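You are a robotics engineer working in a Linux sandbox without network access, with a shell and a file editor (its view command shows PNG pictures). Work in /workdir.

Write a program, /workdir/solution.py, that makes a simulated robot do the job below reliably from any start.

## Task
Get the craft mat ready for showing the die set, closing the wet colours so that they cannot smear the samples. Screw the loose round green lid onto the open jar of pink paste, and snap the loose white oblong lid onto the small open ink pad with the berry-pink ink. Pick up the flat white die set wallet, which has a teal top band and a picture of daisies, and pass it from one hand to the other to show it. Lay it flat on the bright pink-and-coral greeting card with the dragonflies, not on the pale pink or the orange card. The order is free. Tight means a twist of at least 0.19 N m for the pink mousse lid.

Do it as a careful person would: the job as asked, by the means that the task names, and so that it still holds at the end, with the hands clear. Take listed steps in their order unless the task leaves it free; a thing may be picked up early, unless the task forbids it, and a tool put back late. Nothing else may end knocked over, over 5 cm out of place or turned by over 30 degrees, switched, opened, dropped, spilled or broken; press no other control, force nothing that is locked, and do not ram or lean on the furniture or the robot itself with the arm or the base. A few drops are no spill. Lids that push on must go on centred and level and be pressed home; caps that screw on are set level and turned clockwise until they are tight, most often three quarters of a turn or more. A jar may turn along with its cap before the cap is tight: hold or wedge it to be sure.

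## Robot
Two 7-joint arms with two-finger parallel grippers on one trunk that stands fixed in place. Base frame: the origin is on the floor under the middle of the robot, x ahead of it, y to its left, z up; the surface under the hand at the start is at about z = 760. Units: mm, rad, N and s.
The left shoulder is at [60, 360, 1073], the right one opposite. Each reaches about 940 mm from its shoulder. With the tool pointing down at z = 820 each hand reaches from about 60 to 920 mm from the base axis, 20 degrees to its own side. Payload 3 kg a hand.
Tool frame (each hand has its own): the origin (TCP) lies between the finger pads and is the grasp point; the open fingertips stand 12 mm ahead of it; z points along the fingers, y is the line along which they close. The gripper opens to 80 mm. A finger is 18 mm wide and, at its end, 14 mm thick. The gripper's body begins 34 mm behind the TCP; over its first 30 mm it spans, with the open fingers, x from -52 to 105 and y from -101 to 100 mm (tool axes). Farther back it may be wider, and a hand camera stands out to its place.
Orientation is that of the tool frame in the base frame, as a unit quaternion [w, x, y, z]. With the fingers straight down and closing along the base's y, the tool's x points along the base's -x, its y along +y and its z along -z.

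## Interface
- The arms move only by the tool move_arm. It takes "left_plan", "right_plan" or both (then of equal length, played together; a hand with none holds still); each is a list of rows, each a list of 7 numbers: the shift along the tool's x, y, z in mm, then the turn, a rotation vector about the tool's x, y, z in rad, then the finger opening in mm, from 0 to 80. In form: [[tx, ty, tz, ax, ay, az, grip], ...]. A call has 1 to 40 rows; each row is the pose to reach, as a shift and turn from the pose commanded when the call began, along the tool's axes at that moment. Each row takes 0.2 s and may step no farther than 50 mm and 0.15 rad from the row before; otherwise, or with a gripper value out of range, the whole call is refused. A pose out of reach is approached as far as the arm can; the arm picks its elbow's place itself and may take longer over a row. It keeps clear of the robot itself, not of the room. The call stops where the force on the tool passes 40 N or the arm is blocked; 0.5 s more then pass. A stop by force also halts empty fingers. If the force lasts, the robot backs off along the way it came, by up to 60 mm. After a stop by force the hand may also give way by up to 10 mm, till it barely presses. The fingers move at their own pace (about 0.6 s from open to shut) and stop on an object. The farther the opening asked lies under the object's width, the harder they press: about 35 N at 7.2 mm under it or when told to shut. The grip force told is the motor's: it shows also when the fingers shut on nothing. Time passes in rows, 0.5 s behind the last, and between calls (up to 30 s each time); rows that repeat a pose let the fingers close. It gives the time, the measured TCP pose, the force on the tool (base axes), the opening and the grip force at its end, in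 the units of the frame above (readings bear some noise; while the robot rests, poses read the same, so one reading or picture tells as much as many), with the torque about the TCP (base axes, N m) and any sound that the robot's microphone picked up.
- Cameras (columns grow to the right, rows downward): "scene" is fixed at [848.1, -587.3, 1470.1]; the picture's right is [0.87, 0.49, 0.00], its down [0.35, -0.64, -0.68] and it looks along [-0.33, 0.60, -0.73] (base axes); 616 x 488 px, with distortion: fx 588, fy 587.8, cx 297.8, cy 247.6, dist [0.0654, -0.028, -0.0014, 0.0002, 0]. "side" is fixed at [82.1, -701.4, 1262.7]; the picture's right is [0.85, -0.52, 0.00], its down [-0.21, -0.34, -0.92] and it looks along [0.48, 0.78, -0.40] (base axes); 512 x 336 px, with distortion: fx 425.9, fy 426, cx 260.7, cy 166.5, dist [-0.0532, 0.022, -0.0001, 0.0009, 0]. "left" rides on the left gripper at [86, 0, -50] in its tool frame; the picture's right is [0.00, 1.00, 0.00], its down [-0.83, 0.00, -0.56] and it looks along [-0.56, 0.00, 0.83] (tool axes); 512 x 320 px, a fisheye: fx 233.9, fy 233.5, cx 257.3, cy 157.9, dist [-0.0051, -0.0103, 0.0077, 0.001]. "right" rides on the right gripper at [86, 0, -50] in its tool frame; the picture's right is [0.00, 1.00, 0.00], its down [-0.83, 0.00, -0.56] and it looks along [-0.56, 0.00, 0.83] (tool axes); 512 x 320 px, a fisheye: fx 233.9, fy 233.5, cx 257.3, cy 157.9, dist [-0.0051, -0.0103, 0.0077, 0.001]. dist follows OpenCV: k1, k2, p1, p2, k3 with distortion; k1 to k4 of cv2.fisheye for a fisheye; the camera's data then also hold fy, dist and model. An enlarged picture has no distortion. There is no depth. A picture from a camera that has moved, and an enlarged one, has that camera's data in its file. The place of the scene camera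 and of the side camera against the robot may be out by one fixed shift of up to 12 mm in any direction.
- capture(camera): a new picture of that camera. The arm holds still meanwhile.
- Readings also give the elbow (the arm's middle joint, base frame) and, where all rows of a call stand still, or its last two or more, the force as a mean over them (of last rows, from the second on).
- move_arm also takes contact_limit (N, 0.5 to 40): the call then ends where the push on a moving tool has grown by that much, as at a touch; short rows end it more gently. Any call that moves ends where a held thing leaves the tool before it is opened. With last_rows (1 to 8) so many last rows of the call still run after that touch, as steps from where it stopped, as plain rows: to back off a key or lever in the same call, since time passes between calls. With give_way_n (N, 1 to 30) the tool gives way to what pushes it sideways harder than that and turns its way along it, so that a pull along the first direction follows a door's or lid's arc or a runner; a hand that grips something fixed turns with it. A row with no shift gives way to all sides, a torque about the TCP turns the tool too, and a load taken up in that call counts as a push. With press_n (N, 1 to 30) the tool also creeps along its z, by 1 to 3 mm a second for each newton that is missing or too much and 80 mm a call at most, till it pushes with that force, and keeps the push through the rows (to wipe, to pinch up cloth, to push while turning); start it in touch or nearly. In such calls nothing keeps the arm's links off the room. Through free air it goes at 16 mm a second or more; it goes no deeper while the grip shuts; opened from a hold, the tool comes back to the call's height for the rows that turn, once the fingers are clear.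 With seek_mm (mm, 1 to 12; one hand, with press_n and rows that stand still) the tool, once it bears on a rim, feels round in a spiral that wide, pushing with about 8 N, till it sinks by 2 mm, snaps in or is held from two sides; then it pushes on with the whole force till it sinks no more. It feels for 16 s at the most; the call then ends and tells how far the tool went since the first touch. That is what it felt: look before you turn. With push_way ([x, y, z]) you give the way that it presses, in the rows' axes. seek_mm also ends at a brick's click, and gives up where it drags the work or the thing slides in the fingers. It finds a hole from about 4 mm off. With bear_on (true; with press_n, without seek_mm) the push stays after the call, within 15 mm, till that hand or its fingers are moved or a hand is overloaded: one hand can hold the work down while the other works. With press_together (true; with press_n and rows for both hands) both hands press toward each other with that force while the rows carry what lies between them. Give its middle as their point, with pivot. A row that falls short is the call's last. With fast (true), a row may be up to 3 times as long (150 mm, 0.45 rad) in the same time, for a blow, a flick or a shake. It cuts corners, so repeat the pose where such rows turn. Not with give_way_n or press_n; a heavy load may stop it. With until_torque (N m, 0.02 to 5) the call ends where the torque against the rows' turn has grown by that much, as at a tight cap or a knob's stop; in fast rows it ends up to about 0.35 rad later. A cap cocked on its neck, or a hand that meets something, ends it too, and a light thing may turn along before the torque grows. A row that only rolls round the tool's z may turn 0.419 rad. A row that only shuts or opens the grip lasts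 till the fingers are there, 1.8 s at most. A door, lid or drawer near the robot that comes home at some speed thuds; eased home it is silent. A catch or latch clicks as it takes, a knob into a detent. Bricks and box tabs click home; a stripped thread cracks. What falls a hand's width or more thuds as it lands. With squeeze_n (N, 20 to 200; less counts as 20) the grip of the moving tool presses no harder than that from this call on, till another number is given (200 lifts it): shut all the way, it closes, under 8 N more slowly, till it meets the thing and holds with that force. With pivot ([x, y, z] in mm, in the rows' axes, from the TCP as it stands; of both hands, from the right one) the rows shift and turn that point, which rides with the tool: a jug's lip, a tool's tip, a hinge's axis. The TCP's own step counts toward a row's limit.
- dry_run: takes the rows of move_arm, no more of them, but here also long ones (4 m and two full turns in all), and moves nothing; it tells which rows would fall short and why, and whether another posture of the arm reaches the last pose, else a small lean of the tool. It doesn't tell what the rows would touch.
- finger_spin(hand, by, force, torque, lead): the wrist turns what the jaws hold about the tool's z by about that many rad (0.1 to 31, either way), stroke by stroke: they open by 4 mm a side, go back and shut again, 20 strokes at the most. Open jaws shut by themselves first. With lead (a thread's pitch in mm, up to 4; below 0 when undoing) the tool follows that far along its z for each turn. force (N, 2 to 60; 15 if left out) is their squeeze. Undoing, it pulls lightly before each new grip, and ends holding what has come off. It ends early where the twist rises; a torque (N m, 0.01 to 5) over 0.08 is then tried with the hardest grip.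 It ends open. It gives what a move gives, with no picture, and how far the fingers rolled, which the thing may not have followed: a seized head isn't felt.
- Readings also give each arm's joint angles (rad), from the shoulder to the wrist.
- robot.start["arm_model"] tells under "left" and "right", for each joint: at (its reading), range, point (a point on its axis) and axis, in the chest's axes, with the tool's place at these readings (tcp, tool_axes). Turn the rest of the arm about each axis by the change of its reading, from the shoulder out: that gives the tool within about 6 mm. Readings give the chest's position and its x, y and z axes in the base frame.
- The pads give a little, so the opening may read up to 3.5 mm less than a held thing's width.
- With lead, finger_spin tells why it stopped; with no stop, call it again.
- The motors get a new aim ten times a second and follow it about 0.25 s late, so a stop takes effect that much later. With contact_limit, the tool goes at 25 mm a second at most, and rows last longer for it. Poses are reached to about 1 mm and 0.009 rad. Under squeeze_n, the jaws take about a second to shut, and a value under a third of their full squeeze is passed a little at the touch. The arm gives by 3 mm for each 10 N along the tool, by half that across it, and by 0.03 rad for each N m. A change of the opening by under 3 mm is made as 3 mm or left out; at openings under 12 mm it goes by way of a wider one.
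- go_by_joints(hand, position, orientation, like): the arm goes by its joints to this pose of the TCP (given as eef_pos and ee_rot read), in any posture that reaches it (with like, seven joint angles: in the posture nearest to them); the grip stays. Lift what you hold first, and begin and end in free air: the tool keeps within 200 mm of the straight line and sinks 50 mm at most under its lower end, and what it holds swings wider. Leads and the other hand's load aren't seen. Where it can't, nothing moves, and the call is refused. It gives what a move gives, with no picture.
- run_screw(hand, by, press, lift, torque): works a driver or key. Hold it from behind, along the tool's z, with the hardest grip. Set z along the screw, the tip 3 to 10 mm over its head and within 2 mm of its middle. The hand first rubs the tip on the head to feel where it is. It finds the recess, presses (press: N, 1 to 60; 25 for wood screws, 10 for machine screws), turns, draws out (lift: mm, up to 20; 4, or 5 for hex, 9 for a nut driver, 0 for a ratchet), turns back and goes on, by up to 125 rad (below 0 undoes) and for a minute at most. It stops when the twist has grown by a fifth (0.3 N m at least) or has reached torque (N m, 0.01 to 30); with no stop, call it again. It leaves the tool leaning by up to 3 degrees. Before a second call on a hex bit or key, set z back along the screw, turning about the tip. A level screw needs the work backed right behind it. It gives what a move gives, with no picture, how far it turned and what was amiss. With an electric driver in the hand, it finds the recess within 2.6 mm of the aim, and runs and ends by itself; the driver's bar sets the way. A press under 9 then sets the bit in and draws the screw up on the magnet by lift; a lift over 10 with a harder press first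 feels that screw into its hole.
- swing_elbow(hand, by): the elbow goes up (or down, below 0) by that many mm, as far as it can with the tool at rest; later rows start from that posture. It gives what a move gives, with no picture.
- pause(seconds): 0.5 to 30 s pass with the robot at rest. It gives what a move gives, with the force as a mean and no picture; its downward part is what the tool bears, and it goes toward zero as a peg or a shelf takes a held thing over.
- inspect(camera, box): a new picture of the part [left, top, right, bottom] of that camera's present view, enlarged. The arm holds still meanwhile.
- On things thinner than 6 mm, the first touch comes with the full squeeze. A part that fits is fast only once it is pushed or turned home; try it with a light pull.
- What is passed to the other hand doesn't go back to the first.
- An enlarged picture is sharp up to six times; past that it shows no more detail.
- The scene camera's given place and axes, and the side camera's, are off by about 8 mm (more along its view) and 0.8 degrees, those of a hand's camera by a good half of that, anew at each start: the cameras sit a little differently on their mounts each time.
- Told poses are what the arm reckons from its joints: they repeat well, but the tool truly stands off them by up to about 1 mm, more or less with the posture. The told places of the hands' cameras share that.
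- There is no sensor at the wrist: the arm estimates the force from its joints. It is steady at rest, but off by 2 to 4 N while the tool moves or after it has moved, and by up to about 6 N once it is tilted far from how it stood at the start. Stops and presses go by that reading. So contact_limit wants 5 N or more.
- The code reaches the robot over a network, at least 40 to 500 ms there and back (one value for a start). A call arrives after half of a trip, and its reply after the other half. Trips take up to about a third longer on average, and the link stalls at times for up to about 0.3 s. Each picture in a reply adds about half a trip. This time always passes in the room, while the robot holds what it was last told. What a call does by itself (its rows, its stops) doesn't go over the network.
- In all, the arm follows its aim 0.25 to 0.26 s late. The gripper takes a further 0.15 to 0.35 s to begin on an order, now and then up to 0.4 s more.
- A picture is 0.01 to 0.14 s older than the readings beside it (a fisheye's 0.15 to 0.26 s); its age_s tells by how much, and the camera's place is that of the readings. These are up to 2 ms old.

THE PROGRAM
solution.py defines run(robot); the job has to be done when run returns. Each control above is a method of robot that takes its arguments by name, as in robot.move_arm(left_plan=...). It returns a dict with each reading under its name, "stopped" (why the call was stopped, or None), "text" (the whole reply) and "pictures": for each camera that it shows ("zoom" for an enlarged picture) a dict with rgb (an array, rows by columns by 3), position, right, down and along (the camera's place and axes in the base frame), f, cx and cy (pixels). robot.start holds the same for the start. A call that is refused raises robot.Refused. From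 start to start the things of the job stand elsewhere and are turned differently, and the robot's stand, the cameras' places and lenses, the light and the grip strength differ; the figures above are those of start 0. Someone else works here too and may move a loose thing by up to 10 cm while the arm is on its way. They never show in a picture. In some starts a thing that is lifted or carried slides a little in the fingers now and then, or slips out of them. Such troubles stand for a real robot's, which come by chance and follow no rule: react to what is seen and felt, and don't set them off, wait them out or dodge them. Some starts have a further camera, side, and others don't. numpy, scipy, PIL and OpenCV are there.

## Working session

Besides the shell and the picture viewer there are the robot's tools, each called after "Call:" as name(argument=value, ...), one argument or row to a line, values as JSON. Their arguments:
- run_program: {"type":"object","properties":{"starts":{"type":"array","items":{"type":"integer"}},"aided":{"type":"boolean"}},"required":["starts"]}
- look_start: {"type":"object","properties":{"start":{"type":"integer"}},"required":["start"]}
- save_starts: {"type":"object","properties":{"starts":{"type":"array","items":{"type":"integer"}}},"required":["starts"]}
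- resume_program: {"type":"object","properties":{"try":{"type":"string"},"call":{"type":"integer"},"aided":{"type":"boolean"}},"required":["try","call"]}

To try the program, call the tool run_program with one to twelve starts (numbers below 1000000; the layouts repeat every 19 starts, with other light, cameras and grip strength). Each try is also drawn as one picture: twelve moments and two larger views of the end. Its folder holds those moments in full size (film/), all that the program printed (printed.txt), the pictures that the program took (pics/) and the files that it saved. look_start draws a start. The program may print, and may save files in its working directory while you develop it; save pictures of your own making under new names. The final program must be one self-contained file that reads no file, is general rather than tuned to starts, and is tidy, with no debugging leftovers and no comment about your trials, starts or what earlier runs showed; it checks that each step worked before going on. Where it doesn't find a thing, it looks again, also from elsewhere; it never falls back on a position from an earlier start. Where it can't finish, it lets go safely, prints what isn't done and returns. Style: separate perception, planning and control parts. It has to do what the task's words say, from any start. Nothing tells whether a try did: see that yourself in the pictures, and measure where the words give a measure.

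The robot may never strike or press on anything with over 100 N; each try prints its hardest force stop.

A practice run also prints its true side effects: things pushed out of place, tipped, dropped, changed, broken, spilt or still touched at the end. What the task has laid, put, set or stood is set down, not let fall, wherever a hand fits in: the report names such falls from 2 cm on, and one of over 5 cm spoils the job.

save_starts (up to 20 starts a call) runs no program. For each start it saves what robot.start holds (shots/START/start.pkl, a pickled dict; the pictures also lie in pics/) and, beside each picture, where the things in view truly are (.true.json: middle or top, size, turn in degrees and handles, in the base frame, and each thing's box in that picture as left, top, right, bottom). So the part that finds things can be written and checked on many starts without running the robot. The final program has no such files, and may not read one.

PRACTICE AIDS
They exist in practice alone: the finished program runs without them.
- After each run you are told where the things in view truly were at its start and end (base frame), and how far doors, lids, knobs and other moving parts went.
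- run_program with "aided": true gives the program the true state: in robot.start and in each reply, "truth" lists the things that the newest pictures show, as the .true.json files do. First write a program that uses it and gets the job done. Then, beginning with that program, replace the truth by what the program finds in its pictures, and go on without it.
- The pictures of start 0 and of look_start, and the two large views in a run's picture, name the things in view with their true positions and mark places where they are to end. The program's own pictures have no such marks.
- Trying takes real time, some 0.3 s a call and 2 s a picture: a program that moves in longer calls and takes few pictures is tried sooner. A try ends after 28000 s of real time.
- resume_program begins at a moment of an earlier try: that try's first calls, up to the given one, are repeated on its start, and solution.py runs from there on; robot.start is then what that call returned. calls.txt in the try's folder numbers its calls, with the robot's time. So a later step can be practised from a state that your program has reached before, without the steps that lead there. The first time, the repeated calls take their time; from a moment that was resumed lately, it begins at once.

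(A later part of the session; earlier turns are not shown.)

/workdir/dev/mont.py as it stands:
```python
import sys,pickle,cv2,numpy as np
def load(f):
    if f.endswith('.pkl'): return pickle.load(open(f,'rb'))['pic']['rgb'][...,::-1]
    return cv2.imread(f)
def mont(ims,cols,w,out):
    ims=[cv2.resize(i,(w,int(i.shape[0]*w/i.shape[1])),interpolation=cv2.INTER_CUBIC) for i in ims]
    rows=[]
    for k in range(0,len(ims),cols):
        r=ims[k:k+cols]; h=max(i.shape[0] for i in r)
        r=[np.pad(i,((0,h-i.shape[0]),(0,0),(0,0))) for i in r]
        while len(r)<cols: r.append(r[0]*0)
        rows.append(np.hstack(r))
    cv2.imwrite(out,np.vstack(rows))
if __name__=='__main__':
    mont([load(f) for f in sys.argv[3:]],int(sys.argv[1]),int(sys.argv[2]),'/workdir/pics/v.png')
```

```bash
cd /workdir; for k in 0 1 2 3 4 5 6 7 8 9 10 11; do echo "== $k"; grep -E "OFFS|padlid|^touch|^press|heard|pink dye|^lid" runs/006_start$k/printed.txt | cut -c1-230 | sed -e 's/dp.*F /F /' -e 's/ T \[.*//' ; done | head -130
```

```text
== 0
OFFS 1.5 0 0 jar (0, 0)
padlid [ 400. -170.  766.] -90.0
touch right t 18.5 p [ 539.1 -155.2  787.9] F [1.0, -0.5, 4.3]
press right t 21.3 p [ 540.3 -155.   786.3] F [-2.7, -0.3, 22.5]
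    ["right joints allow a turn about the tool's z of: [4.363, -2.793]", 'heard: snap']
   TRUE [('pink dye ink pad', [540.0, -155.0, 773.0], -66.0, 0, [766.0, 779.0], None), ('pink dye pad lid', [540.0, -155.0, 778.0], -66.0, 0, [772.0, 784.0], None)]
lid [400. -50. 767.]
touch right t 46.6 p [ 785.3 -205.3  818.1] F [-1.0, -0.3, 2.1]
== 1
OFFS -1.5 0 0 jar (1.5, 0)
padlid [ 400. -170.  766.] -90.0
touch right t 16.7 p [ 589.7 -107.9  788.7] F [0.4, 0.6, 2.6]
press right t 19.4 p [ 591.3 -106.9  787. ] F [-3.9, -1.0, 23.9]
    ["right joints allow a turn about the tool's z of: [4.189, -2.793]", 'heard: snap']
   TRUE [('pink dye ink pad', [591.0, -107.0, 773.0], -66.0, 0, [766.0, 779.0], None), ('pink dye pad lid', [591.0, -107.0, 778.0], -66.0, 0, [772.0, 784.0], None)]
lid [400. -50. 767.]
touch right t 41.1 p [ 833.2 -166.7  819. ] F [0.3, -0.2, 1.8]
== 2
OFFS 2.5 0 0 jar (-1.5, 0)
padlid [ 400. -170.  766.] -90.0
touch right t 17.1 p [ 538.2 -154.4  788.4] F [-0.3, 1.0, 0.7]
press right t 19.8 p [ 540.7 -153.7  786.9] F [-1.0, -1.9, 23.8]
    ["right joints allow a turn about the tool's z of: [4.363, -2.793]", 'heard: snap']
   TRUE [('pink dye ink pad', [541.0, -154.0, 773.0], -66.0, 0, [766.0, 779.0], None), ('pink dye pad lid', [541.0, -154.0, 778.0], -66.0, 0, [772.0, 784.0], None)]
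lid [400. -50. 767.]
touch right t 45.6 p [ 782.1 -205.5  817.9] F [0.2, 0.6, 1.8]
== 3
OFFS -2.5 0 0 jar (0, 1.5)
padlid [ 400. -170.  766.] -90.0
touch right t 15.4 p [ 540.5 -159.3  797.3] F [0.5, 1.5, -0.3]
press right t 18.0 p [ 542.5 -158.2  786. ] F [-1.3, -1.7, 23.7]
   TRUE [('pink dye ink pad', [540.0, -157.0, 773.0], -66.0, 0, [766.0, 779.0], None), ('pink dye pad lid', [542.0, -158.0, 778.0], -66.0, 0, [772.0, 784.0], None)]
lid [400. -50. 767.]
touch right t 42.0 p [ 770.6 -225.6  811.4] F [0.8, -0.6, 0.7]
== 4
OFFS 0 1.5 0 jar (2.5, 0)
padlid [ 400. -170.  766.] -90.0
touch right t 17.2 p [ 587.5 -107.8  788.1] F [-0.2, -0.9, 1.3]
press right t 19.9 p [ 589.4 -106.7  786.2] F [-5.3, -4.2, 26.2]
    ["right joints allow a turn about the tool's z of: [4.189, -2.793]", 'heard: snap']
   TRUE [('pink dye ink pad', [587.0, -108.0, 773.0], -66.0, 0, [766.0, 779.0], None), ('pink dye pad lid', [587.0, -108.0, 778.0], -66.0, 0, [772.0, 784.0], None)]
lid [400. -50. 767.]
touch right t 41.2 p [ 834.8 -102.5  818.8] F [1.6, 0.5, -0.1]
== 5
OFFS 0 2.5 0 jar (-2.5, 0)
padlid [ 400. -170.  766.] -90.0
touch right t 17.6 p [ 586.9 -157.8  787.3] F [0.2, 0.7, 1.0]
press right t 20.3 p [ 589.3 -156.5  786.6] F [-1.5, -1.2, 25.3]
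    ["right joints allow a turn about the tool's z of: [4.363, -2.793]", 'heard: snap']
   TRUE [('pink dye ink pad', [591.0, -156.0, 773.0], -66.0, 0, [766.0, 779.0], None), ('pink dye pad lid', [588.0, -156.0, 778.0], -66.0, 0, [772.0, 784.0], None)]
lid [400. -50. 767.]
touch right t 44.2 p [ 822.3 -208.   819.3] F [1.2, -0.3, 1.0]
== 6
OFFS 0 4 0 jar (0, 2.5)
padlid [ 400. -170.  766.] -90.0
touch right t 14.9 p [585.5 -58.3 792.6] F [0.3, 1.5, -0.8]
press right t 17.5 p [587.3 -56.9 786.7] F [-3.4, -1.2, 24.2]
    ["right joints allow a turn about the tool's z of: [4.189, -2.793]", 'heard: snap']
   TRUE [('pink dye ink pad', [587.0, -57.0, 773.0], -66.0, 0, [766.0, 779.0], None), ('pink dye pad lid', [587.0, -57.0, 778.0], -66.0, 0, [772.0, 784.0], None)]
lid [400. -50. 767.]
touch right t 36.9 p [832.4 -56.8 818.6] F [1.0, -0.3, 1.0]
== 7
OFFS 4 0 0 jar (3.5, 0)
padlid [ 400. -170.  766.] -90.0
touch right t 17.1 p [ 587.8 -102.4  794. ] F [-0.1, 0.0, 2.6]
press right t 19.8 p [ 590.3 -101.4  791.6] F [-1.9, 0.5, 23.8]
   TRUE [('pink dye ink pad', [590.0, -107.0, 773.0], -66.0, 0, [766.0, 779.0], None), ('pink dye pad lid', [590.0, -102.0, 782.0], -66.0, 12, [772.0, 791.0], None)]
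lid [400. -50. 767.]
touch right t 43.5 p [ 836.  -172.1  818.2] F [-1.2, -0.5, 1.0]
== 8
OFFS 0 0 2 jar (0, 3.5)
padlid [ 400. -170.  766.] -90.0
touch right t 15.6 p [ 589.5 -106.6  788.5] F [0.2, 1.1, 3.1]
press right t 18.1 p [ 591.5 -105.5  786.8] F [-3.4, 0.6, 24.6]
    ["right joints allow a turn about the tool's z of: [4.363, -2.618]", 'heard: snap']
   TRUE [('pink dye ink pad', [591.0, -105.0, 773.0], -66.0, 0, [766.0, 779.0], None), ('pink dye pad lid', [591.0, -105.0, 778.0], -64.0, 0, [772.0, 784.0], None)]
lid [400. -50. 767.]
touch right t 38.0 p [853.8 -78.2 818. ] F [0.8, 0.6, 2.5]
== 9
OFFS 0 0 4 jar (-3.5, 0)
padlid [ 400. -170.  766.] -90.0
touch right t 17.3 p [ 589.5 -106.6  794.7] F [0.6, 0.0, 2.2]
press right t 20.1 p [ 591.1 -105.3  792.6] F [-1.5, -0.9, 25.4]
   TRUE [('pink dye ink pad', [589.0, -107.0, 773.0], -66.0, 0, [766.0, 779.0], None), ('pink dye pad lid', [590.0, -106.0, 782.0], -62.0, 10, [772.0, 792.0], None)]
lid [400. -50. 767.]
touch right t 42.8 p [833.9 -91.9 819.5] F [-0.9, 0.3, -1.6]
== 10
OFFS 0 0 7 jar (5, 0)
padlid [ 400. -170.  766.] -90.0
touch right t 16.3 p [ 538.5 -106.7  798.4] F [1.3, -0.8, 1.4]
press right t 19.0 p [ 539. -106.  794.] F [-1.9, -0.1, 17.6]
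   TRUE [('pink dye ink pad', [539.0, -107.0, 773.0], -66.0, 0, [766.0, 779.0], None), ('pink dye pad lid', [539.0, -107.0, 780.0], -68.0, 0, [774.0, 785.0], None)]
lid [400. -50. 767.]
touch right t 43.5 p [792.5 -89.7 818.7] F [0.5, -0.6, 0.1]
== 11
OFFS 2 2 2 jar (0, 0)
padlid [ 400. -170.  766.] -90.0
touch right t 18.6 p [587.2 -55.6 792.9] F [1.0, 0.6, 0.4]
press right t 21.5 p [588.9 -54.1 786. ] F [-2.0, -1.6, 24.3]
   TRUE [('pink dye ink pad', [592.0, -54.0, 773.0], -65.0, 0, [766.0, 779.0], None), ('pink dye pad lid', [589.0, -54.0, 780.0], -64.0, 0, [774.0, 785.0], None)]
lid [400. -50. 767.]
touch right t 48.4 p [ 822.3 -118.7  816.9] F [0.9, 1.9, 0.5]
```

View /workdir/start0/pics/000_scene.png

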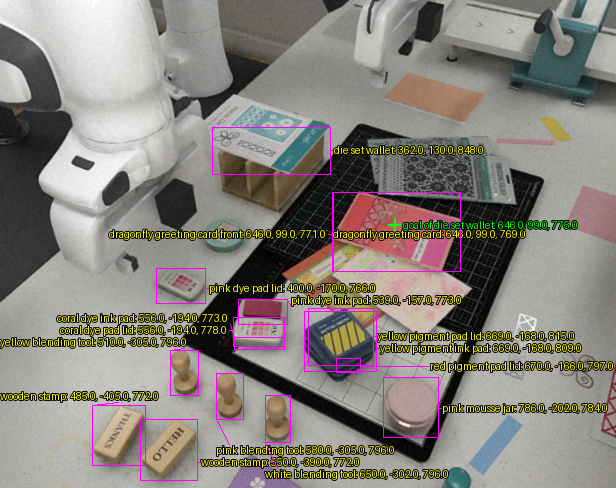

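```bash
cd /workdir; cat tools_list.py | head -50; cat shots/0/pics/000_scene.true.json | head -c 5000
```

```text
import json,glob,pickle,sys
for s in range(19):
    st=pickle.load(open(f'shots/{s}/start.pkl','rb'))
    T={}
    for f in glob.glob(f'shots/{s}/pics/*.true.json'):
        for t in json.load(open(f))['things']:
            T[t['name']]=t
    print('==',s,list(st['pictures']),st['left_eef_pos'],st['right_eef_pos'],st['chest position'], st['pictures']['scene']['position'], st['pictures']['scene']['rgb'].shape, st['pictures']['scene']['f'], st['pictures']['left']['f'])
    for n,t in sorted(T.items()):
        if any(k in n for k in ['mousse','pink dye','wallet','dragonfly greeting card','coral dye pad lid']) and 'front' not in n:
            print('   ',n,t['centre'],t.get('size'),t.get('yaw'),t.get('tilt'),t.get('foot_top_z'))
    if s==1: print(sorted(T))
{"time_s": 0.0, "things": [{"name": "pink mousse jar", "centre": [786.0, -202.0, 784.0], "size": [66.0, 66.0, 36.0], "yaw": 152.0, "tilt": 0, "foot_top_z": [766.0, 802.0], "box": [383, 377, 438, 437]}, {"name": "pink dye ink pad", "centre": [539.0, -157.0, 773.0], "size": [39.0, 67.0, 13.0], "yaw": -66.0, "tilt": 0, "foot_top_z": [766.0, 779.0], "box": [238, 299, 287, 324]}, {"name": "die set wallet", "centre": [362.0, 130.0, 848.0], "size": [150.0, 205.0, 1.0], "yaw": -90.0, "tilt": 0, "foot_top_z": [847.0, 848.0], "box": [212, 127, 330, 174]}, {"name": "dragonfly greeting card", "centre": [646.0, 99.0, 769.0], "size": [133.0, 181.0, 1.0], "yaw": -85.0, "tilt": 3, "foot_top_z": [766.0, 773.0], "box": [333, 192, 460, 271]}, {"name": "yellow blending tool", "centre": [510.0, -305.0, 796.0], "size": [32.0, 32.0, 73.0], "yaw": -90.0, "tilt": 0, "foot_top_z": [760.0, 833.0], "box": [170, 350, 198, 395]}, {"name":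 "pink blending tool", "centre": [580.0, -305.0, 796.0], "size": [32.0, 32.0, 73.0], "yaw": -90.0, "tilt": 0, "foot_top_z": [760.0, 833.0], "box": [216, 373, 243, 419]}, {"name": "coral dye pad lid", "centre": [556.0, -194.0, 778.0], "size": [39.0, 68.0, 12.0], "yaw": -66.0, "tilt": 0, "foot_top_z": [772.0, 784.0], "box": [233, 317, 284, 346]}, {"name": "coral dye ink pad", "centre": [556.0, -194.0, 773.0], "size": [39.0, 67.0, 13.0], "yaw": -66.0, "tilt": 0, "foot_top_z": [766.0, 779.0], "box": [234, 337, 284, 349]}, {"name": "wooden stamp", "centre": [485.0, -405.0, 772.0], "size": [62.0, 34.0, 25.0], "yaw": -82.0, "tilt": 0, "foot_top_z": [760.0, 785.0], "box": [92, 405, 145, 465]}, {"name": "pink dye pad lid", "centre": [400.0, -170.0, 766.0], "size": [39.0, 68.0, 12.0], "yaw": -90.0, "tilt": 0, "foot_top_z": [760.0, 772.0], "box": [156, 268, 205, 303]}, {"name": "wooden stamp", "centre": [550.0, -390.0, 772.0], "size": [62.0, 34.0, 25.0], "yaw": -96.0, "tilt": 0, "foot_top_z": [760.0, 785.0], "box": [140, 419, 197, 480]}, {"name": "white blending tool", "centre": [650.0, -302.0, 796.0], "size": [32.0, 32.0, 73.0], "yaw": -90.0, "tilt": 0, "foot_top_z": [760.0, 833.0], "box": [265, 395, 290, 442]}, {"name": "dragonfly greeting card front", "centre": [646.0, 99.0, 771.0], "handles": [[653.0, 33.0, 774.0]], "moves": "turns", "axis": [-1.0, -0.09, 0.0], "pivot": [640.0, 165.0, 767.0], "now": -0.0, "shut_open": [0.0, 178.0], "box": [332, 192, 460, 271]}, {"name": "yellow pigment pad lid", "centre": [669.0, -168.0, 815.0], "size": [65.0, 65.0, 10.0], "yaw": -119.0, "tilt": 0, "foot_top_z": [810.0, 820.0], "box": [308, 308, 373, 365]}, {"name": "yellow pigment ink pad", "centre": [669.0, -168.0, 809.0], "size": [75.0, 75.0, 14.0], "yaw": -119.0, "tilt": 0, "foot_top_z": [802.0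, 816.0], "box": [304, 311, 376, 371]}, {"name": "red pigment pad lid", "centre": [670.0, -166.0, 797.0], "size": [65.0, 65.0, 10.0], "yaw": -114.0, "tilt": 0, "foot_top_z": [792.0, 802.0], "box": [336, 358, 360, 372]}]}
```

```bash
cd /workdir; for k in 0 3 6 8 10; do echo "== $k"; sed -n '/^lid /,$p' runs/006_start$k/printed.txt | sed -e 's/dp.*F /F /' -e 's/ q \[.*stop/ stop/' -e "s/pink mousse //g" -e 's/right t [0-9.]* //' | cut -c1-200 ; done | head -150
```

```text
== 0
lid [400. -50. 767.]
 p [400.4 -48.8 899.7] F [-0.4, 0.2, 0.2] T [0.18, -0.13, -0.22] w 80.0 0.0 stop None 
 p [401.3 -49.1 776.6] F [-0.2, -1.7, 2.7] T [0.14, 0.11, 0.12] w 80.0 0.1 stop None 
lifted p [400.3 -49.5 899.5] F [-1.6, 0.9, 0.5] T [0.13, -0.05, -0.13] w 67.9 35.1 stop None 
   TRUE [('jar', [786.0, -202.0, 784.0], 152.0, 0, [766.0, 802.0], None), ('lid', [784.0, -206.0, 873.0], -95.0, 0, [866.0, 880.0], None)]
 p [ 785.  -204.6  831.8] F [-0.4, 0.1, 2.8] T [0.13, 0.03, 0.03] w 67.9 34.9 stop None 
STOP stopped in row 10 (right hand): the force on the tool changed by as much as was asked; the commanded pose now lies on the row's line, as far along as the tool got
touch p [ 785.3 -205.3  818.1] F [-1.0, -0.3, 2.1] T [0.15, 0.01, 0.06] w 67.9 35.4 stopped in row 10 (right hand): the force on the tool changed by as much as was asked; the commanded pose now lies o
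   TRUE [('jar', [786.0, -202.0, 784.0], 152.0, 0, [766.0, 802.0], None), ('lid', [784.0, -206.0, 808.0], -95.0, 1, [801.0, 816.0], None)]
stroke0 0.08 p [ 787.  -200.5  817.8] F [-2.5, -0.5, 9.6] T [0.59, -0.31, 0.12] w 67.9 34.5 stop None 
   TRUE [('jar', [790.0, -199.0, 784.0], 117.0, 0, [766.0, 802.0], None), ('lid', [785.0, -200.0, 808.0], -149.0, 3, [799.0, 817.0], None)]
stroke1 0.12 p [ 788.7 -202.1  808.3] F [-1.5, -1.9, 28.5] T [0.07, 0.09, 0.0] w 66.4 31.9 stop None 
   TRUE [('jar', [786.0, -201.0, 784.0], 104.0, 0, [766.0, 802.0], None), ('lid', [786.0, -201.0, 802.0], 164.0, 0, [795.0, 809.0], None)]
stroke2 0.13 p [ 790.5 -203.6  816.7] F [3.2, -7.5, 29.8] T [0.08, 0.28, 0.02] w 66.1 35.3 stop None 
   TRUE [('jar', [788.0, -203.0, 784.0], 101.0, 0, [766.0, 802.0], None), ('lid', [788.0, -203.0, 802.0], 108.0, 0, [795.0, 808.0], None)]
stroke3 -0.01 p [ 790.8 -203.7  814.7] F [3.9, -4.8, 27.0] T [-0.41, -0.09, 0.05] w 66.7 33.7 stop None 
   TRUE [('jar', [790.0, -203.0, 784.0], 99.0, 0, [766.0, 802.0], None), ('lid', [790.0, -203.0, 801.0], 51.0, 0, [794.0, 808.0], None)]
stroke4 0.09 p [ 790.4 -203.7  816.3] F [3.6, -7.0, 29.5] T [-0.1, 0.12, 0.11] w 66.7 34.2 stop None 
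   TRUE [('jar', [786.0, -203.0, 784.0], 98.0, 0, [766.0, 802.0], None), ('lid', [786.0, -203.0, 801.0], -3.0, 0, [794.0, 808.0], None)]
stroke5 0.10 p [ 790.5 -204.5  813.5] F [4.4, -7.7, 29.7] T [0.22, 0.29, -0.04] w 67.3 34.7 stop None 
   TRUE [('jar', [787.0, -203.0, 784.0], 96.0, 0, [766.0, 802.0], None), ('lid', [787.0, -203.0, 800.0], -55.0, 0, [794.0, 807.0], None)]
stroke6 0.03 p [ 790.5 -202.7  815.8] F [5.0, -2.5, 28.4] T [-0.62, 0.06, 0.0] w 66.4 34.4 stop None 
   TRUE [('jar', [791.0, -203.0, 784.0], 92.0, 0, [766.0, 802.0], None), ('lid', [791.0, -203.0, 800.0], -111.0, 0, [793.0, 807.0], None)]
stroke7 0.04 p [ 790.4 -201.8  816.1] F [5.3, -6.4, 25.1] T [0.11, -0.15, 0.15] w 65.8 35.4 stop None 
   TRUE [('jar', [791.0, -202.0, 784.0], 89.0, 0, [766.0, 802.0], None), ('lid', [791.0, -202.0, 800.0], -166.0, 0, [793.0, 806.0], None)]
stroke8 0.22 p [ 788.6 -200.5  814.7] F [1.5, -0.6, 28.8] T [0.01, 0.13, 0.25] w 66.1 35.1 stop None 
   TRUE [('jar', [790.0, -200.0, 784.0], 49.0, 0, [766.0, 802.0], None), ('lid', [790.0, -200.0, 799.0], 139.0, 0, [793.0, 806.0], None)]
== 3
lid [400. -50. 767.]
 p [400.3 -50.1 899.2] F [0.8, -1.1, -1.5] T [0.01, 0.02, -0.21] w 79.8 0.0 stop None 
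 p [401.4 -51.4 775.6] F [0.8, -0.8, 0.7] T [-0.1, 0.03, -0.13] w 79.8 0.1 stop None 
lifted p [400.6 -51.3 898.6] F [-0.4, 0.3, -1.6] T [-0.12, -0.24, -0.08] w 68.0 37.8 stop None 
   TRUE [('jar', [771.0, -224.0, 784.0], 90.0, 0, [766.0, 802.0], None), ('lid', [770.0, -225.0, 875.0], -95.0, 0, [868.0, 882.0], None)]
 p [ 770.7 -226.2  831.8] F [-0.4, -1.4, -1.3] T [0.0, -0.08, -0.1] w 68.0 37.7 stop None 
STOP stopped in row 13 (right hand): the force on the tool changed by as much as was asked; the commanded pose now lies on the row's line, as far along as the tool got
touch p [ 770.6 -225.6  811.4] F [0.8, -0.6, 0.7] T [-0.03, -0.12, 0.02] w 68.0 37.5 stopped in row 13 (right hand): the force on the tool changed by as much as was asked; the commanded pose now lies 
   TRUE [('jar', [771.0, -225.0, 784.0], 90.0, 0, [766.0, 802.0], None), ('lid', [771.0, -225.0, 802.0], -95.0, 0, [796.0, 809.0], None)]
stroke0 -0.18 p [ 772.6 -223.8  811.2] F [0.6, -2.0, 7.1] T [-0.26, 0.01, -0.1] w 68.0 38.1 stop None 
   TRUE [('jar', [773.0, -223.0, 784.0], 84.0, 0, [766.0, 802.0], None), ('lid', [773.0, -223.0, 802.0], -150.0, 0, [795.0, 809.0], None)]
stroke1 -0.05 p [ 774.5 -224.1  802.2] F [-0.1, -5.2, 28.3] T [-0.09, 0.24, -0.06] w 66.7 34.2 stop None 
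   TRUE [('jar', [774.0, -223.0, 784.0], 83.0, 0, [766.0, 802.0], None), ('lid', [774.0, -223.0, 801.0], 163.0, 0, [795.0, 808.0], None)]
stroke2 -0.07 p [ 775.8 -223.8  809. ] F [1.3, -5.8, 30.0] T [-0.44, 0.2, -0.03] w 66.1 37.7 stop None 
   TRUE [('jar', [777.0, -223.0, 784.0], 78.0, 0, [766.0, 802.0], None), ('lid', [777.0, -223.0, 801.0], 106.0, 0, [794.0, 808.0], None)]
stroke3 -0.04 p [ 776.  -222.7  806.7] F [6.5, -5.8, 28.6] T [-0.34, 0.6, -0.05] w 66.3 35.6 stop None 
   TRUE [('jar', [778.0, -222.0, 784.0], 76.0, 0, [766.0, 802.0], None), ('lid', [778.0, -223.0, 801.0], 46.0, 0, [794.0, 808.0], None)]
stroke4 -0.10 p [ 776.4 -223.8  805.9] F [7.4, -4.5, 27.3] T [-0.4, 0.2, -0.06] w 67.3 37.0 stop None 
   TRUE [('jar', [775.0, -223.0, 784.0], 77.0, 0, [766.0, 802.0], None), ('lid', [775.0, -223.0, 800.0], -8.0, 0, [793.0, 807.0], None)]
stroke5 -0.02 p [ 776.  -224.5  803.6] F [4.1, -5.4, 27.9] T [-0.09, 0.08, -0.09] w 68.0 37.7 stop None 
   TRUE [('jar', [777.0, -224.0, 784.0], 74.0, 0, [766.0, 802.0], None), ('lid', [777.0, -224.0, 800.0], -63.0, 0, [793.0, 807.0], None)]
stroke6 0.00 p [ 773.9 -221.4  803.1] F [2.5, -1.8, 22.8] T [0.17, -0.11, 0.01] w 67.6 36.9 stop None 
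   TRUE [('jar', [776.0, -221.0, 784.0], 63.0, 0, [766.0, 802.0], None), ('lid', [776.0, -221.0, 799.0], -113.0, 0, [793.0, 806.0], None)]
stroke7 0.21 p [ 774.7 -220.3  808.8] F [1.8, -1.6, 29.0] T [-0.08, 0.03, 0.28] w 66.1 36.0 stop None 
   TRUE [('jar', [777.0, -220.0, 784.0], 12.0, 0, [766.0, 802.0], None), ('lid', [777.0, -220.0, 799.0], -166.0, 0, [793.0, 806.0], None)]
stroke8 0.11 p [ 774.7 -220.2  806.9] F [2.9, -0.3, 29.5] T [-0.12, 0.17, 0.07] w 66.1 36.3 stop None 
   TRUE [('jar', [778.0, -220.0, 784.0], -44.0, 0, [766.0, 802.0], None), ('lid', [778.0, -220.0, 799.0], 137.0, 0, [793.0, 806.0], None)]
== 6
lid [400. -50. 767.]
 p [450.5  50.4 900.6] F [-0.9, -0.2, 0.7] T [-0.13, -0.04, 0.07] w 79.7 0.0 stop None 
 p [450.7  49.9 776.9] F [-1.1, 0.6, 1.0] T [-0.16, -0.07, 0.01] w 79.7 0.2 stop None 
lifted p [450.5  49.3 900.3] F [0.3, 1.0, 0.4] T [-0.32, -0.01, 0.03] w 67.9 39.4 stop None 
   TRUE [('jar', [832.0, -60.0, 784.0], -138.0, 0, [766.0, 802.0], None), ('lid', [832.0, -57.0, 870.0], -95.0, 0, [863.0, 877.0], None)]
 p [832.8 -56.6 828.4] F [0.7, -0.3, 0.9] T [0.04, 0.11, 0.25] w 67.9 39.4 stop None 
STOP stopped in row 8 (right hand): the force on the tool changed by as much as was asked; the commanded pose now lies on the row's line, as far along as the tool got
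touch p [832.4 -56.8 818.6] F [1.0, -0.3, 1.0] T [-0.1, 0.17, 0.29] w 67.9 38.7 stopped in row 8 (right hand): the force on the tool changed by as much as was asked; the commanded pose now lies on the
   TRUE [('jar', [832.0, -60.0, 784.0], -138.0, 0, [766.0, 802.0], None), ('lid', [832.0, -58.0, 809.0], -95.0, 1, [801.0, 816.0], None)]
stroke0 0.05 p [833.6 -57.7 818. ] F [2.0, -0.5, 7.7] T [-0.33, 0.2, -0.03] w 67.9 39.0 stop None 
   TRUE [('jar', [826.0, -59.0, 784.0], -158.0, 0, [766.0, 802.0], None), ('lid', [833.0, -58.0, 808.0], -150.0, 1, [800.0, 816.0], None)]
stroke1 0.15 p [836.9 -55.9 815.5] F [2.3, -1.9, 30.7] T [-0.54, 0.29, 0.32] w 67.3 39.1 stop None 
   TRUE [('jar', [833.0, -51.0, 784.0], 152.0, 0, [766.0, 802.0], None), ('lid', [838.0, -57.0, 805.0], 156.0, 18, [784.0, 825.0], None)]
stroke2 0.14 p [832.9 -54.  824.4] F [-4.5, 0.0, 29.1] T [-0.6, 0.09, 0.1] w 18.6 39.0 stop None 
   TRUE [('jar', [816.0, -16.0, 784.0], 157.0, 0, [766.0, 802.0], None), ('lid', [844.0, -67.0, 800.0], 140.0, 68, [754.0, 845.0], None)]
stroke3 0.06 p [834.  -52.  816.7] F [-4.3, 2.1, 29.9] T [0.04, 0.16, 0.07] w 2.8 38.9 stop None 
   TRUE [('jar', [820.0, -1.0, 784.0], 163.0, 0, [766.0, 802.0], None), ('lid', [838.0, -48.0, 799.0], 166.0, 92, [753.0, 845.0], None)]
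stroke4 0.06 p [832.6 -54.3 787.3] F [-1.2, 1.0, 19.2] T [-0.25, 0.04, 0.05] w 0.0 21.5 stop None 
   TRUE [('jar', [821.0, 2.0, 784.0], 164.0, 0, [766.0, 802.0], None), ('lid', [821.0, -69.0, 776.0], 161.0, 173, [764.0, 789.0], None)]
stroke5 0.08 p [833.4 -56.6 783.7] F [-3.9, -3.4, 20.2] T [-0.27, 0.05, 0.14] w 0.0 30.5 stop None 
   TRUE [('jar', [821.0, 20.0, 784.0], 170.0, 0, [766.0, 802.0], None), ('lid', [833.0, -55.0, 773.0], -140.0, 180, [766.0, 779.0], None)]
stroke6 0.06 p [833.3 -57.2 784. ] F [-1.4, -2.6, 21.5] T [-0.36, 0.21, 0.06] w 0.0 28.2 stop None 
   TRUE [('jar', [821.0, 20.0, 784.0], 170.0, 0, [766.0, 802.0], None), ('lid', [837.0, -63.0, 773.0], -92.0, 180, [766.0, 779.0], None)]
stroke7 0.12 p [833.  -57.4 783.8] F [-0.6, -2.3, 20.7] T [-0.32, 0.13, 0.1] w 0.0 30.2 stop None 
   TRUE [('jar', [821.0, 20.0, 784.0], 170.0, 0, [766.0, 802.0], None), ('lid', [837.0, -55.0, 773.0], -43.0, 180, [766.0, 779.0], None)]
stroke8 0.06 p [833.1 -57.6 783.8] F [-1.8, -3.4, 21.2] T [-0.29, -0.01, 0.07] w 0.0 30.0 stop None 
   TRUE [('jar', [821.0, 20.0, 784.0], 170.0, 0, [766.0, 802.0], None), ('lid', [831.0, -59.0, 773.0], 23.0, 180, [766.0, 779.0], None)]
== 8
lid [400. -50. 767.]
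 p [450.4   0.4 900.8] F [1.7, 0.7, -0.2] T [0.28, 0.24, -0.1] w 79.9 0.1 stop None 
 p [450.6   0.4 776.5] F [2.3, 0.1, 1.8] T [0.04, 0.26, 0.33] w 79.9 0.0 stop None 
lifted p [450.   -0.  899.7] F [2.9, 1.7, -0.7] T [0.04, 0.39, -0.08] w 68.0 30.4 stop None 
   TRUE [('jar', [853.0, -82.0, 784.0], -99.0, 0, [766.0, 802.0], None), ('lid', [853.0, -79.0, 870.0], -95.0, 0, [863.0, 877.0], None)]
 p [853.8 -79.  828.7] F [1.9, 0.3, -0.1] T [0.17, 0.19, 0.05] w 68.0 30.2 stop None 
STOP stopped in row 7 (right hand): the force on the tool changed by as much as was asked; the commanded pose now lies on the row's line, as far along as the tool got
touch p [853.8 -78.2 818. ] F [0.8, 0.6, 2.5] T [0.11, 0.25, 0.11] w 68.0 29.4 stopped in row 7 (right hand): the force on the tool changed by as much as was asked; the commanded pose now lies on the 
   TRUE [('jar', [853.0, -82.0, 784.0], -99.0, 0, [766.0, 802.0], None), ('lid', [853.0, -79.0, 809.0], -95.0, 0, [802.0, 816.0], None)]
stroke0 0.08 p [854.5 -78.8 817.8] F [2.2, -1.8, 10.7] T [-0.03, 0.24, 0.09] w 68.0 29.4 stop None 
   TRUE [('jar', [849.0, -83.0, 784.0], -108.0, 0, [766.0, 802.0], None), ('lid', [854.0, -79.0, 808.0], -150.0, 1, [801.0, 816.0], None)]
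stroke1 0.15 p [857.3 -77.  808.7] F [1.8, -0.4, 24.9] T [-0.15, 0.0, 0.18] w 66.7 26.9 stop None 
   TRUE [('jar', [851.0, -77.0, 784.0], -145.0, 0, [766.0, 802.0], None), ('lid', [861.0, -78.0, 804.0], 165.0, 17, [787.0, 822.0], None)]
stroke2 0.30 p [858.6 -80.7 819.4] F [9.2, -5.5, 26.6] T [-0.38, 0.3, 0.74] w 26.1 29.8 stop None 
   TRUE [('jar', [848.0, -62.0, 784.0], -176.0, 0, [766.0, 802.0], None), ('lid', [851.0, -95.0, 794.0], 107.0, 43, [762.0, 826.0], None)]
stroke3 0.11 p [858.9 -84.2 808. ] F [2.5, -10.9, 27.5] T [-0.13, 0.26, 0.15] w 3.0 30.1 stop None 
   TRUE [('jar', [811.0, -27.0, 784.0], -156.0, 0, [766.0, 802.0], None), ('lid', [846.0, -76.0, 800.0], -13.0, 89, [759.0, 842.0], None)]
stroke4 0.12 p [856.  -77.4 816.6] F [-1.3, -3.4, 29.5] T [0.43, 0.09, 0.23] w 0.0 22.1 stop None 
   TRUE [('jar', [858.0, -36.0, 784.0], 172.0, 0, [766.0, 802.0], None), ('lid', [860.0, -114.0, 773.0], -53.0, 180, [766.0, 779.0], None)]
stroke5 0.04 p [854.4 -73.8 789.5] F [0.5, 5.4, 24.1] T [-0.08, 0.31, 0.16] w 0.0 23.6 stop None 
   TRUE [('jar', [862.0, -24.0, 784.0], 173.0, 0, [766.0, 802.0], None), ('lid', [849.0, -103.0, 795.0], -65.0, 132, [758.0, 831.0], None)]
STOP stopped in row 2 (right hand): the force on the tool passed its limit at 40 N (the readings are from after the stop); the commanded pose is now the measured one
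Traceback (most recent call last):
  File "solution.py", line 170, in run
    r=b.path(h,poses,press_n=press,push_way=pw); Tz.append(r['right_wrist_torque'][2])
  File "solution.py", line 40, in path
    r=s.call('move_arm',**{h+'_plan':rows},**k)
  File "solution.py", line 24, in call
    r=getattr(s.r,name)(**k)
Refused: row 1 steps farther than a row can; nothing moved
== 10
lid [400. -50. 767.]
 p [400.6  -0.4 899.6] F [2.1, 0.1, -1.1] T [0.03, 0.21, 0.05] w 80.0 0.0 stop None 
 p [400.   -0.1 776.1] F [1.6, -0.3, -1.9] T [0.1, 0.32, 0.12] w 80.0 0.1 stop None 
lifted p [400.2  -0.4 900. ] F [0.7, -0.1, -2.1] T [0.1, 0.22, -0.11] w 68.2 29.3 stop None 
   TRUE [('jar', [787.0, -90.0, 784.0], 29.0, 0, [766.0, 802.0], None), ('lid', [792.0, -89.0, 870.0], -95.0, 0, [863.0, 877.0], None)]
 p [791.8 -90.6 827.6] F [0.4, -1.1, -2.6] T [0.15, 0.14, 0.02] w 68.2 29.2 stop None 
STOP stopped in row 8 (right hand): the force on the tool changed by as much as was asked; the commanded pose now lies on the row's line, as far along as the tool got
touch p [792.5 -89.7 818.7] F [0.5, -0.6, 0.1] T [-0.15, 0.23, 0.06] w 68.2 29.2 stopped in row 8 (right hand): the force on the tool changed by as much as was asked; the commanded pose now lies on th
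   TRUE [('jar', [787.0, -90.0, 784.0], 29.0, 0, [766.0, 802.0], None), ('lid', [793.0, -90.0, 809.0], -95.0, 0, [802.0, 816.0], None)]
stroke0 0.06 p [792.6 -88.6 814.7] F [0.4, 0.9, 6.7] T [-0.2, 0.12, 0.0] w 68.2 29.0 stop None 
   TRUE [('jar', [790.0, -88.0, 784.0], 11.0, 0, [766.0, 802.0], None), ('lid', [793.0, -89.0, 805.0], -149.0, 9, [792.0, 819.0], None)]
stroke1 0.15 p [794.1 -87.7 803. ] F [0.6, -1.2, 22.7] T [-0.2, 0.28, 0.16] w 66.3 28.8 stop None 
   TRUE [('jar', [796.0, -89.0, 784.0], -4.0, 0, [766.0, 802.0], None), ('lid', [796.0, -89.0, 802.0], 165.0, 0, [795.0, 809.0], None)]
stroke2 0.11 p [795.  -86.6 814.6] F [0.6, 0.6, 31.6] T [-0.39, 0.34, 0.03] w 66.7 28.7 stop None 
   TRUE [('jar', [796.0, -87.0, 784.0], -6.0, 0, [766.0, 802.0], None), ('lid', [796.0, -88.0, 802.0], 108.0, 0, [795.0, 809.0], None)]
stroke3 0.11 p [795.3 -87.6 813.7] F [5.9, -0.2, 30.5] T [-0.48, 0.57, 0.09] w 66.7 28.0 stop None 
   TRUE [('jar', [794.0, -88.0, 784.0], -8.0, 0, [766.0, 802.0], None), ('lid', [794.0, -88.0, 801.0], 52.0, 0, [794.0, 808.0], None)]
stroke4 0.08 p [796.6 -91.8 813.9] F [8.0, -7.1, 29.7] T [-0.27, 0.37, 0.1] w 66.7 29.0 stop None 
   TRUE [('jar', [791.0, -91.0, 784.0], -10.0, 0, [766.0, 802.0], None), ('lid', [791.0, -91.0, 801.0], -4.0, 0, [794.0, 808.0], None)]
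stroke5 0.06 p [796.7 -92.4 812.1] F [4.1, -9.0, 30.0] T [0.34, 0.23, 0.04] w 67.5 28.9 stop None 
   TRUE [('jar', [794.0, -92.0, 784.0], -12.0, 0, [766.0, 802.0], None), ('lid', [794.0, -92.0, 800.0], -57.0, 0, [793.0, 807.0], None)]
stroke6 0.04 p [795.5 -90.2 809.4] F [2.5, -4.7, 29.3] T [-0.21, 0.25, 0.11] w 66.3 29.0 stop None 
   TRUE [('jar', [798.0, -91.0, 784.0], -14.0, 0, [766.0, 802.0], None), ('lid', [798.0, -91.0, 800.0], -105.0, 0, [793.0, 807.0], None)]
stroke7 0.09 p [795.1 -87.1 812.1] F [2.3, 0.0, 30.9] T [-0.19, 0.25, 0.04] w 66.3 28.9 stop None 
   TRUE [('jar', [798.0, -88.0, 784.0], -18.0, 0, [766.0, 802.0], None), ('lid', [798.0, -88.0, 800.0], -163.0, 0, [793.0, 806.0], None)]
```

```bash
cd /workdir; ls runs/002_start0/*.pkl runs/003_start0/*.pkl runs/005_start0/*.pkl | tr '\n' ' '; python3 dev/mont.py 4 480 $(ls runs/002_start0/*.pkl | head -12)
```

```text
runs/002_start0/a.pkl runs/002_start0/a1.pkl runs/002_start0/a2.pkl runs/002_start0/a3.pkl runs/002_start0/b.pkl runs/002_start0/b1.pkl runs/002_start0/b2.pkl runs/002_start0/c.pkl runs/002_start0/c1.pkl runs/002_start0/d.pkl runs/002_start0/d1.pkl runs/002_start0/d2.pkl runs/002_start0/d3.pkl runs/002_start0/d4.pkl runs/002_start0/s.pkl runs/002_start0/s1.pkl runs/002_start0/s2.pkl runs/002_start0/s3.pkl runs/003_start0/a.pkl runs/003_start0/b.pkl runs/003_start0/b1.pkl runs/003_start0/c.pkl runs/003_start0/d.pkl runs/003_start0/d1.pkl runs/003_start0/s.pkl runs/003_start0/s1.pkl runs/003_start0/s2.pkl runs/003_start0/s3.pkl runs/003_start0/s4.pkl runs/005_start0/a.pkl runs/005_start0/b_scene.pkl runs/005_start0/b_side.pkl runs/005_start0/c_scene.pkl runs/005_start0/c_side.pkl runs/005_start0/d_scene.pkl runs/005_start0/d_side.pkl runs/005_start0/e.pkl runs/005_start0/f.pkl runs/005_start0/g_scene.pkl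 runs/005_start0/g_side.pkl runs/005_start0/h_scene.pkl runs/005_start0/h_side.pkl runs/005_start0/i_scene.pkl runs/005_start0/i_side.pkl runs/005_start0/j_scene.pkl runs/005_start0/j_side.pkl runs/005_start0/k_scene.pkl runs/005_start0/k_side.pkl runs/005_start0/l_scene.pkl runs/005_start0/l_side.pkl runs/005_start0/m_scene.pkl runs/005_start0/m_side.pkl 
```

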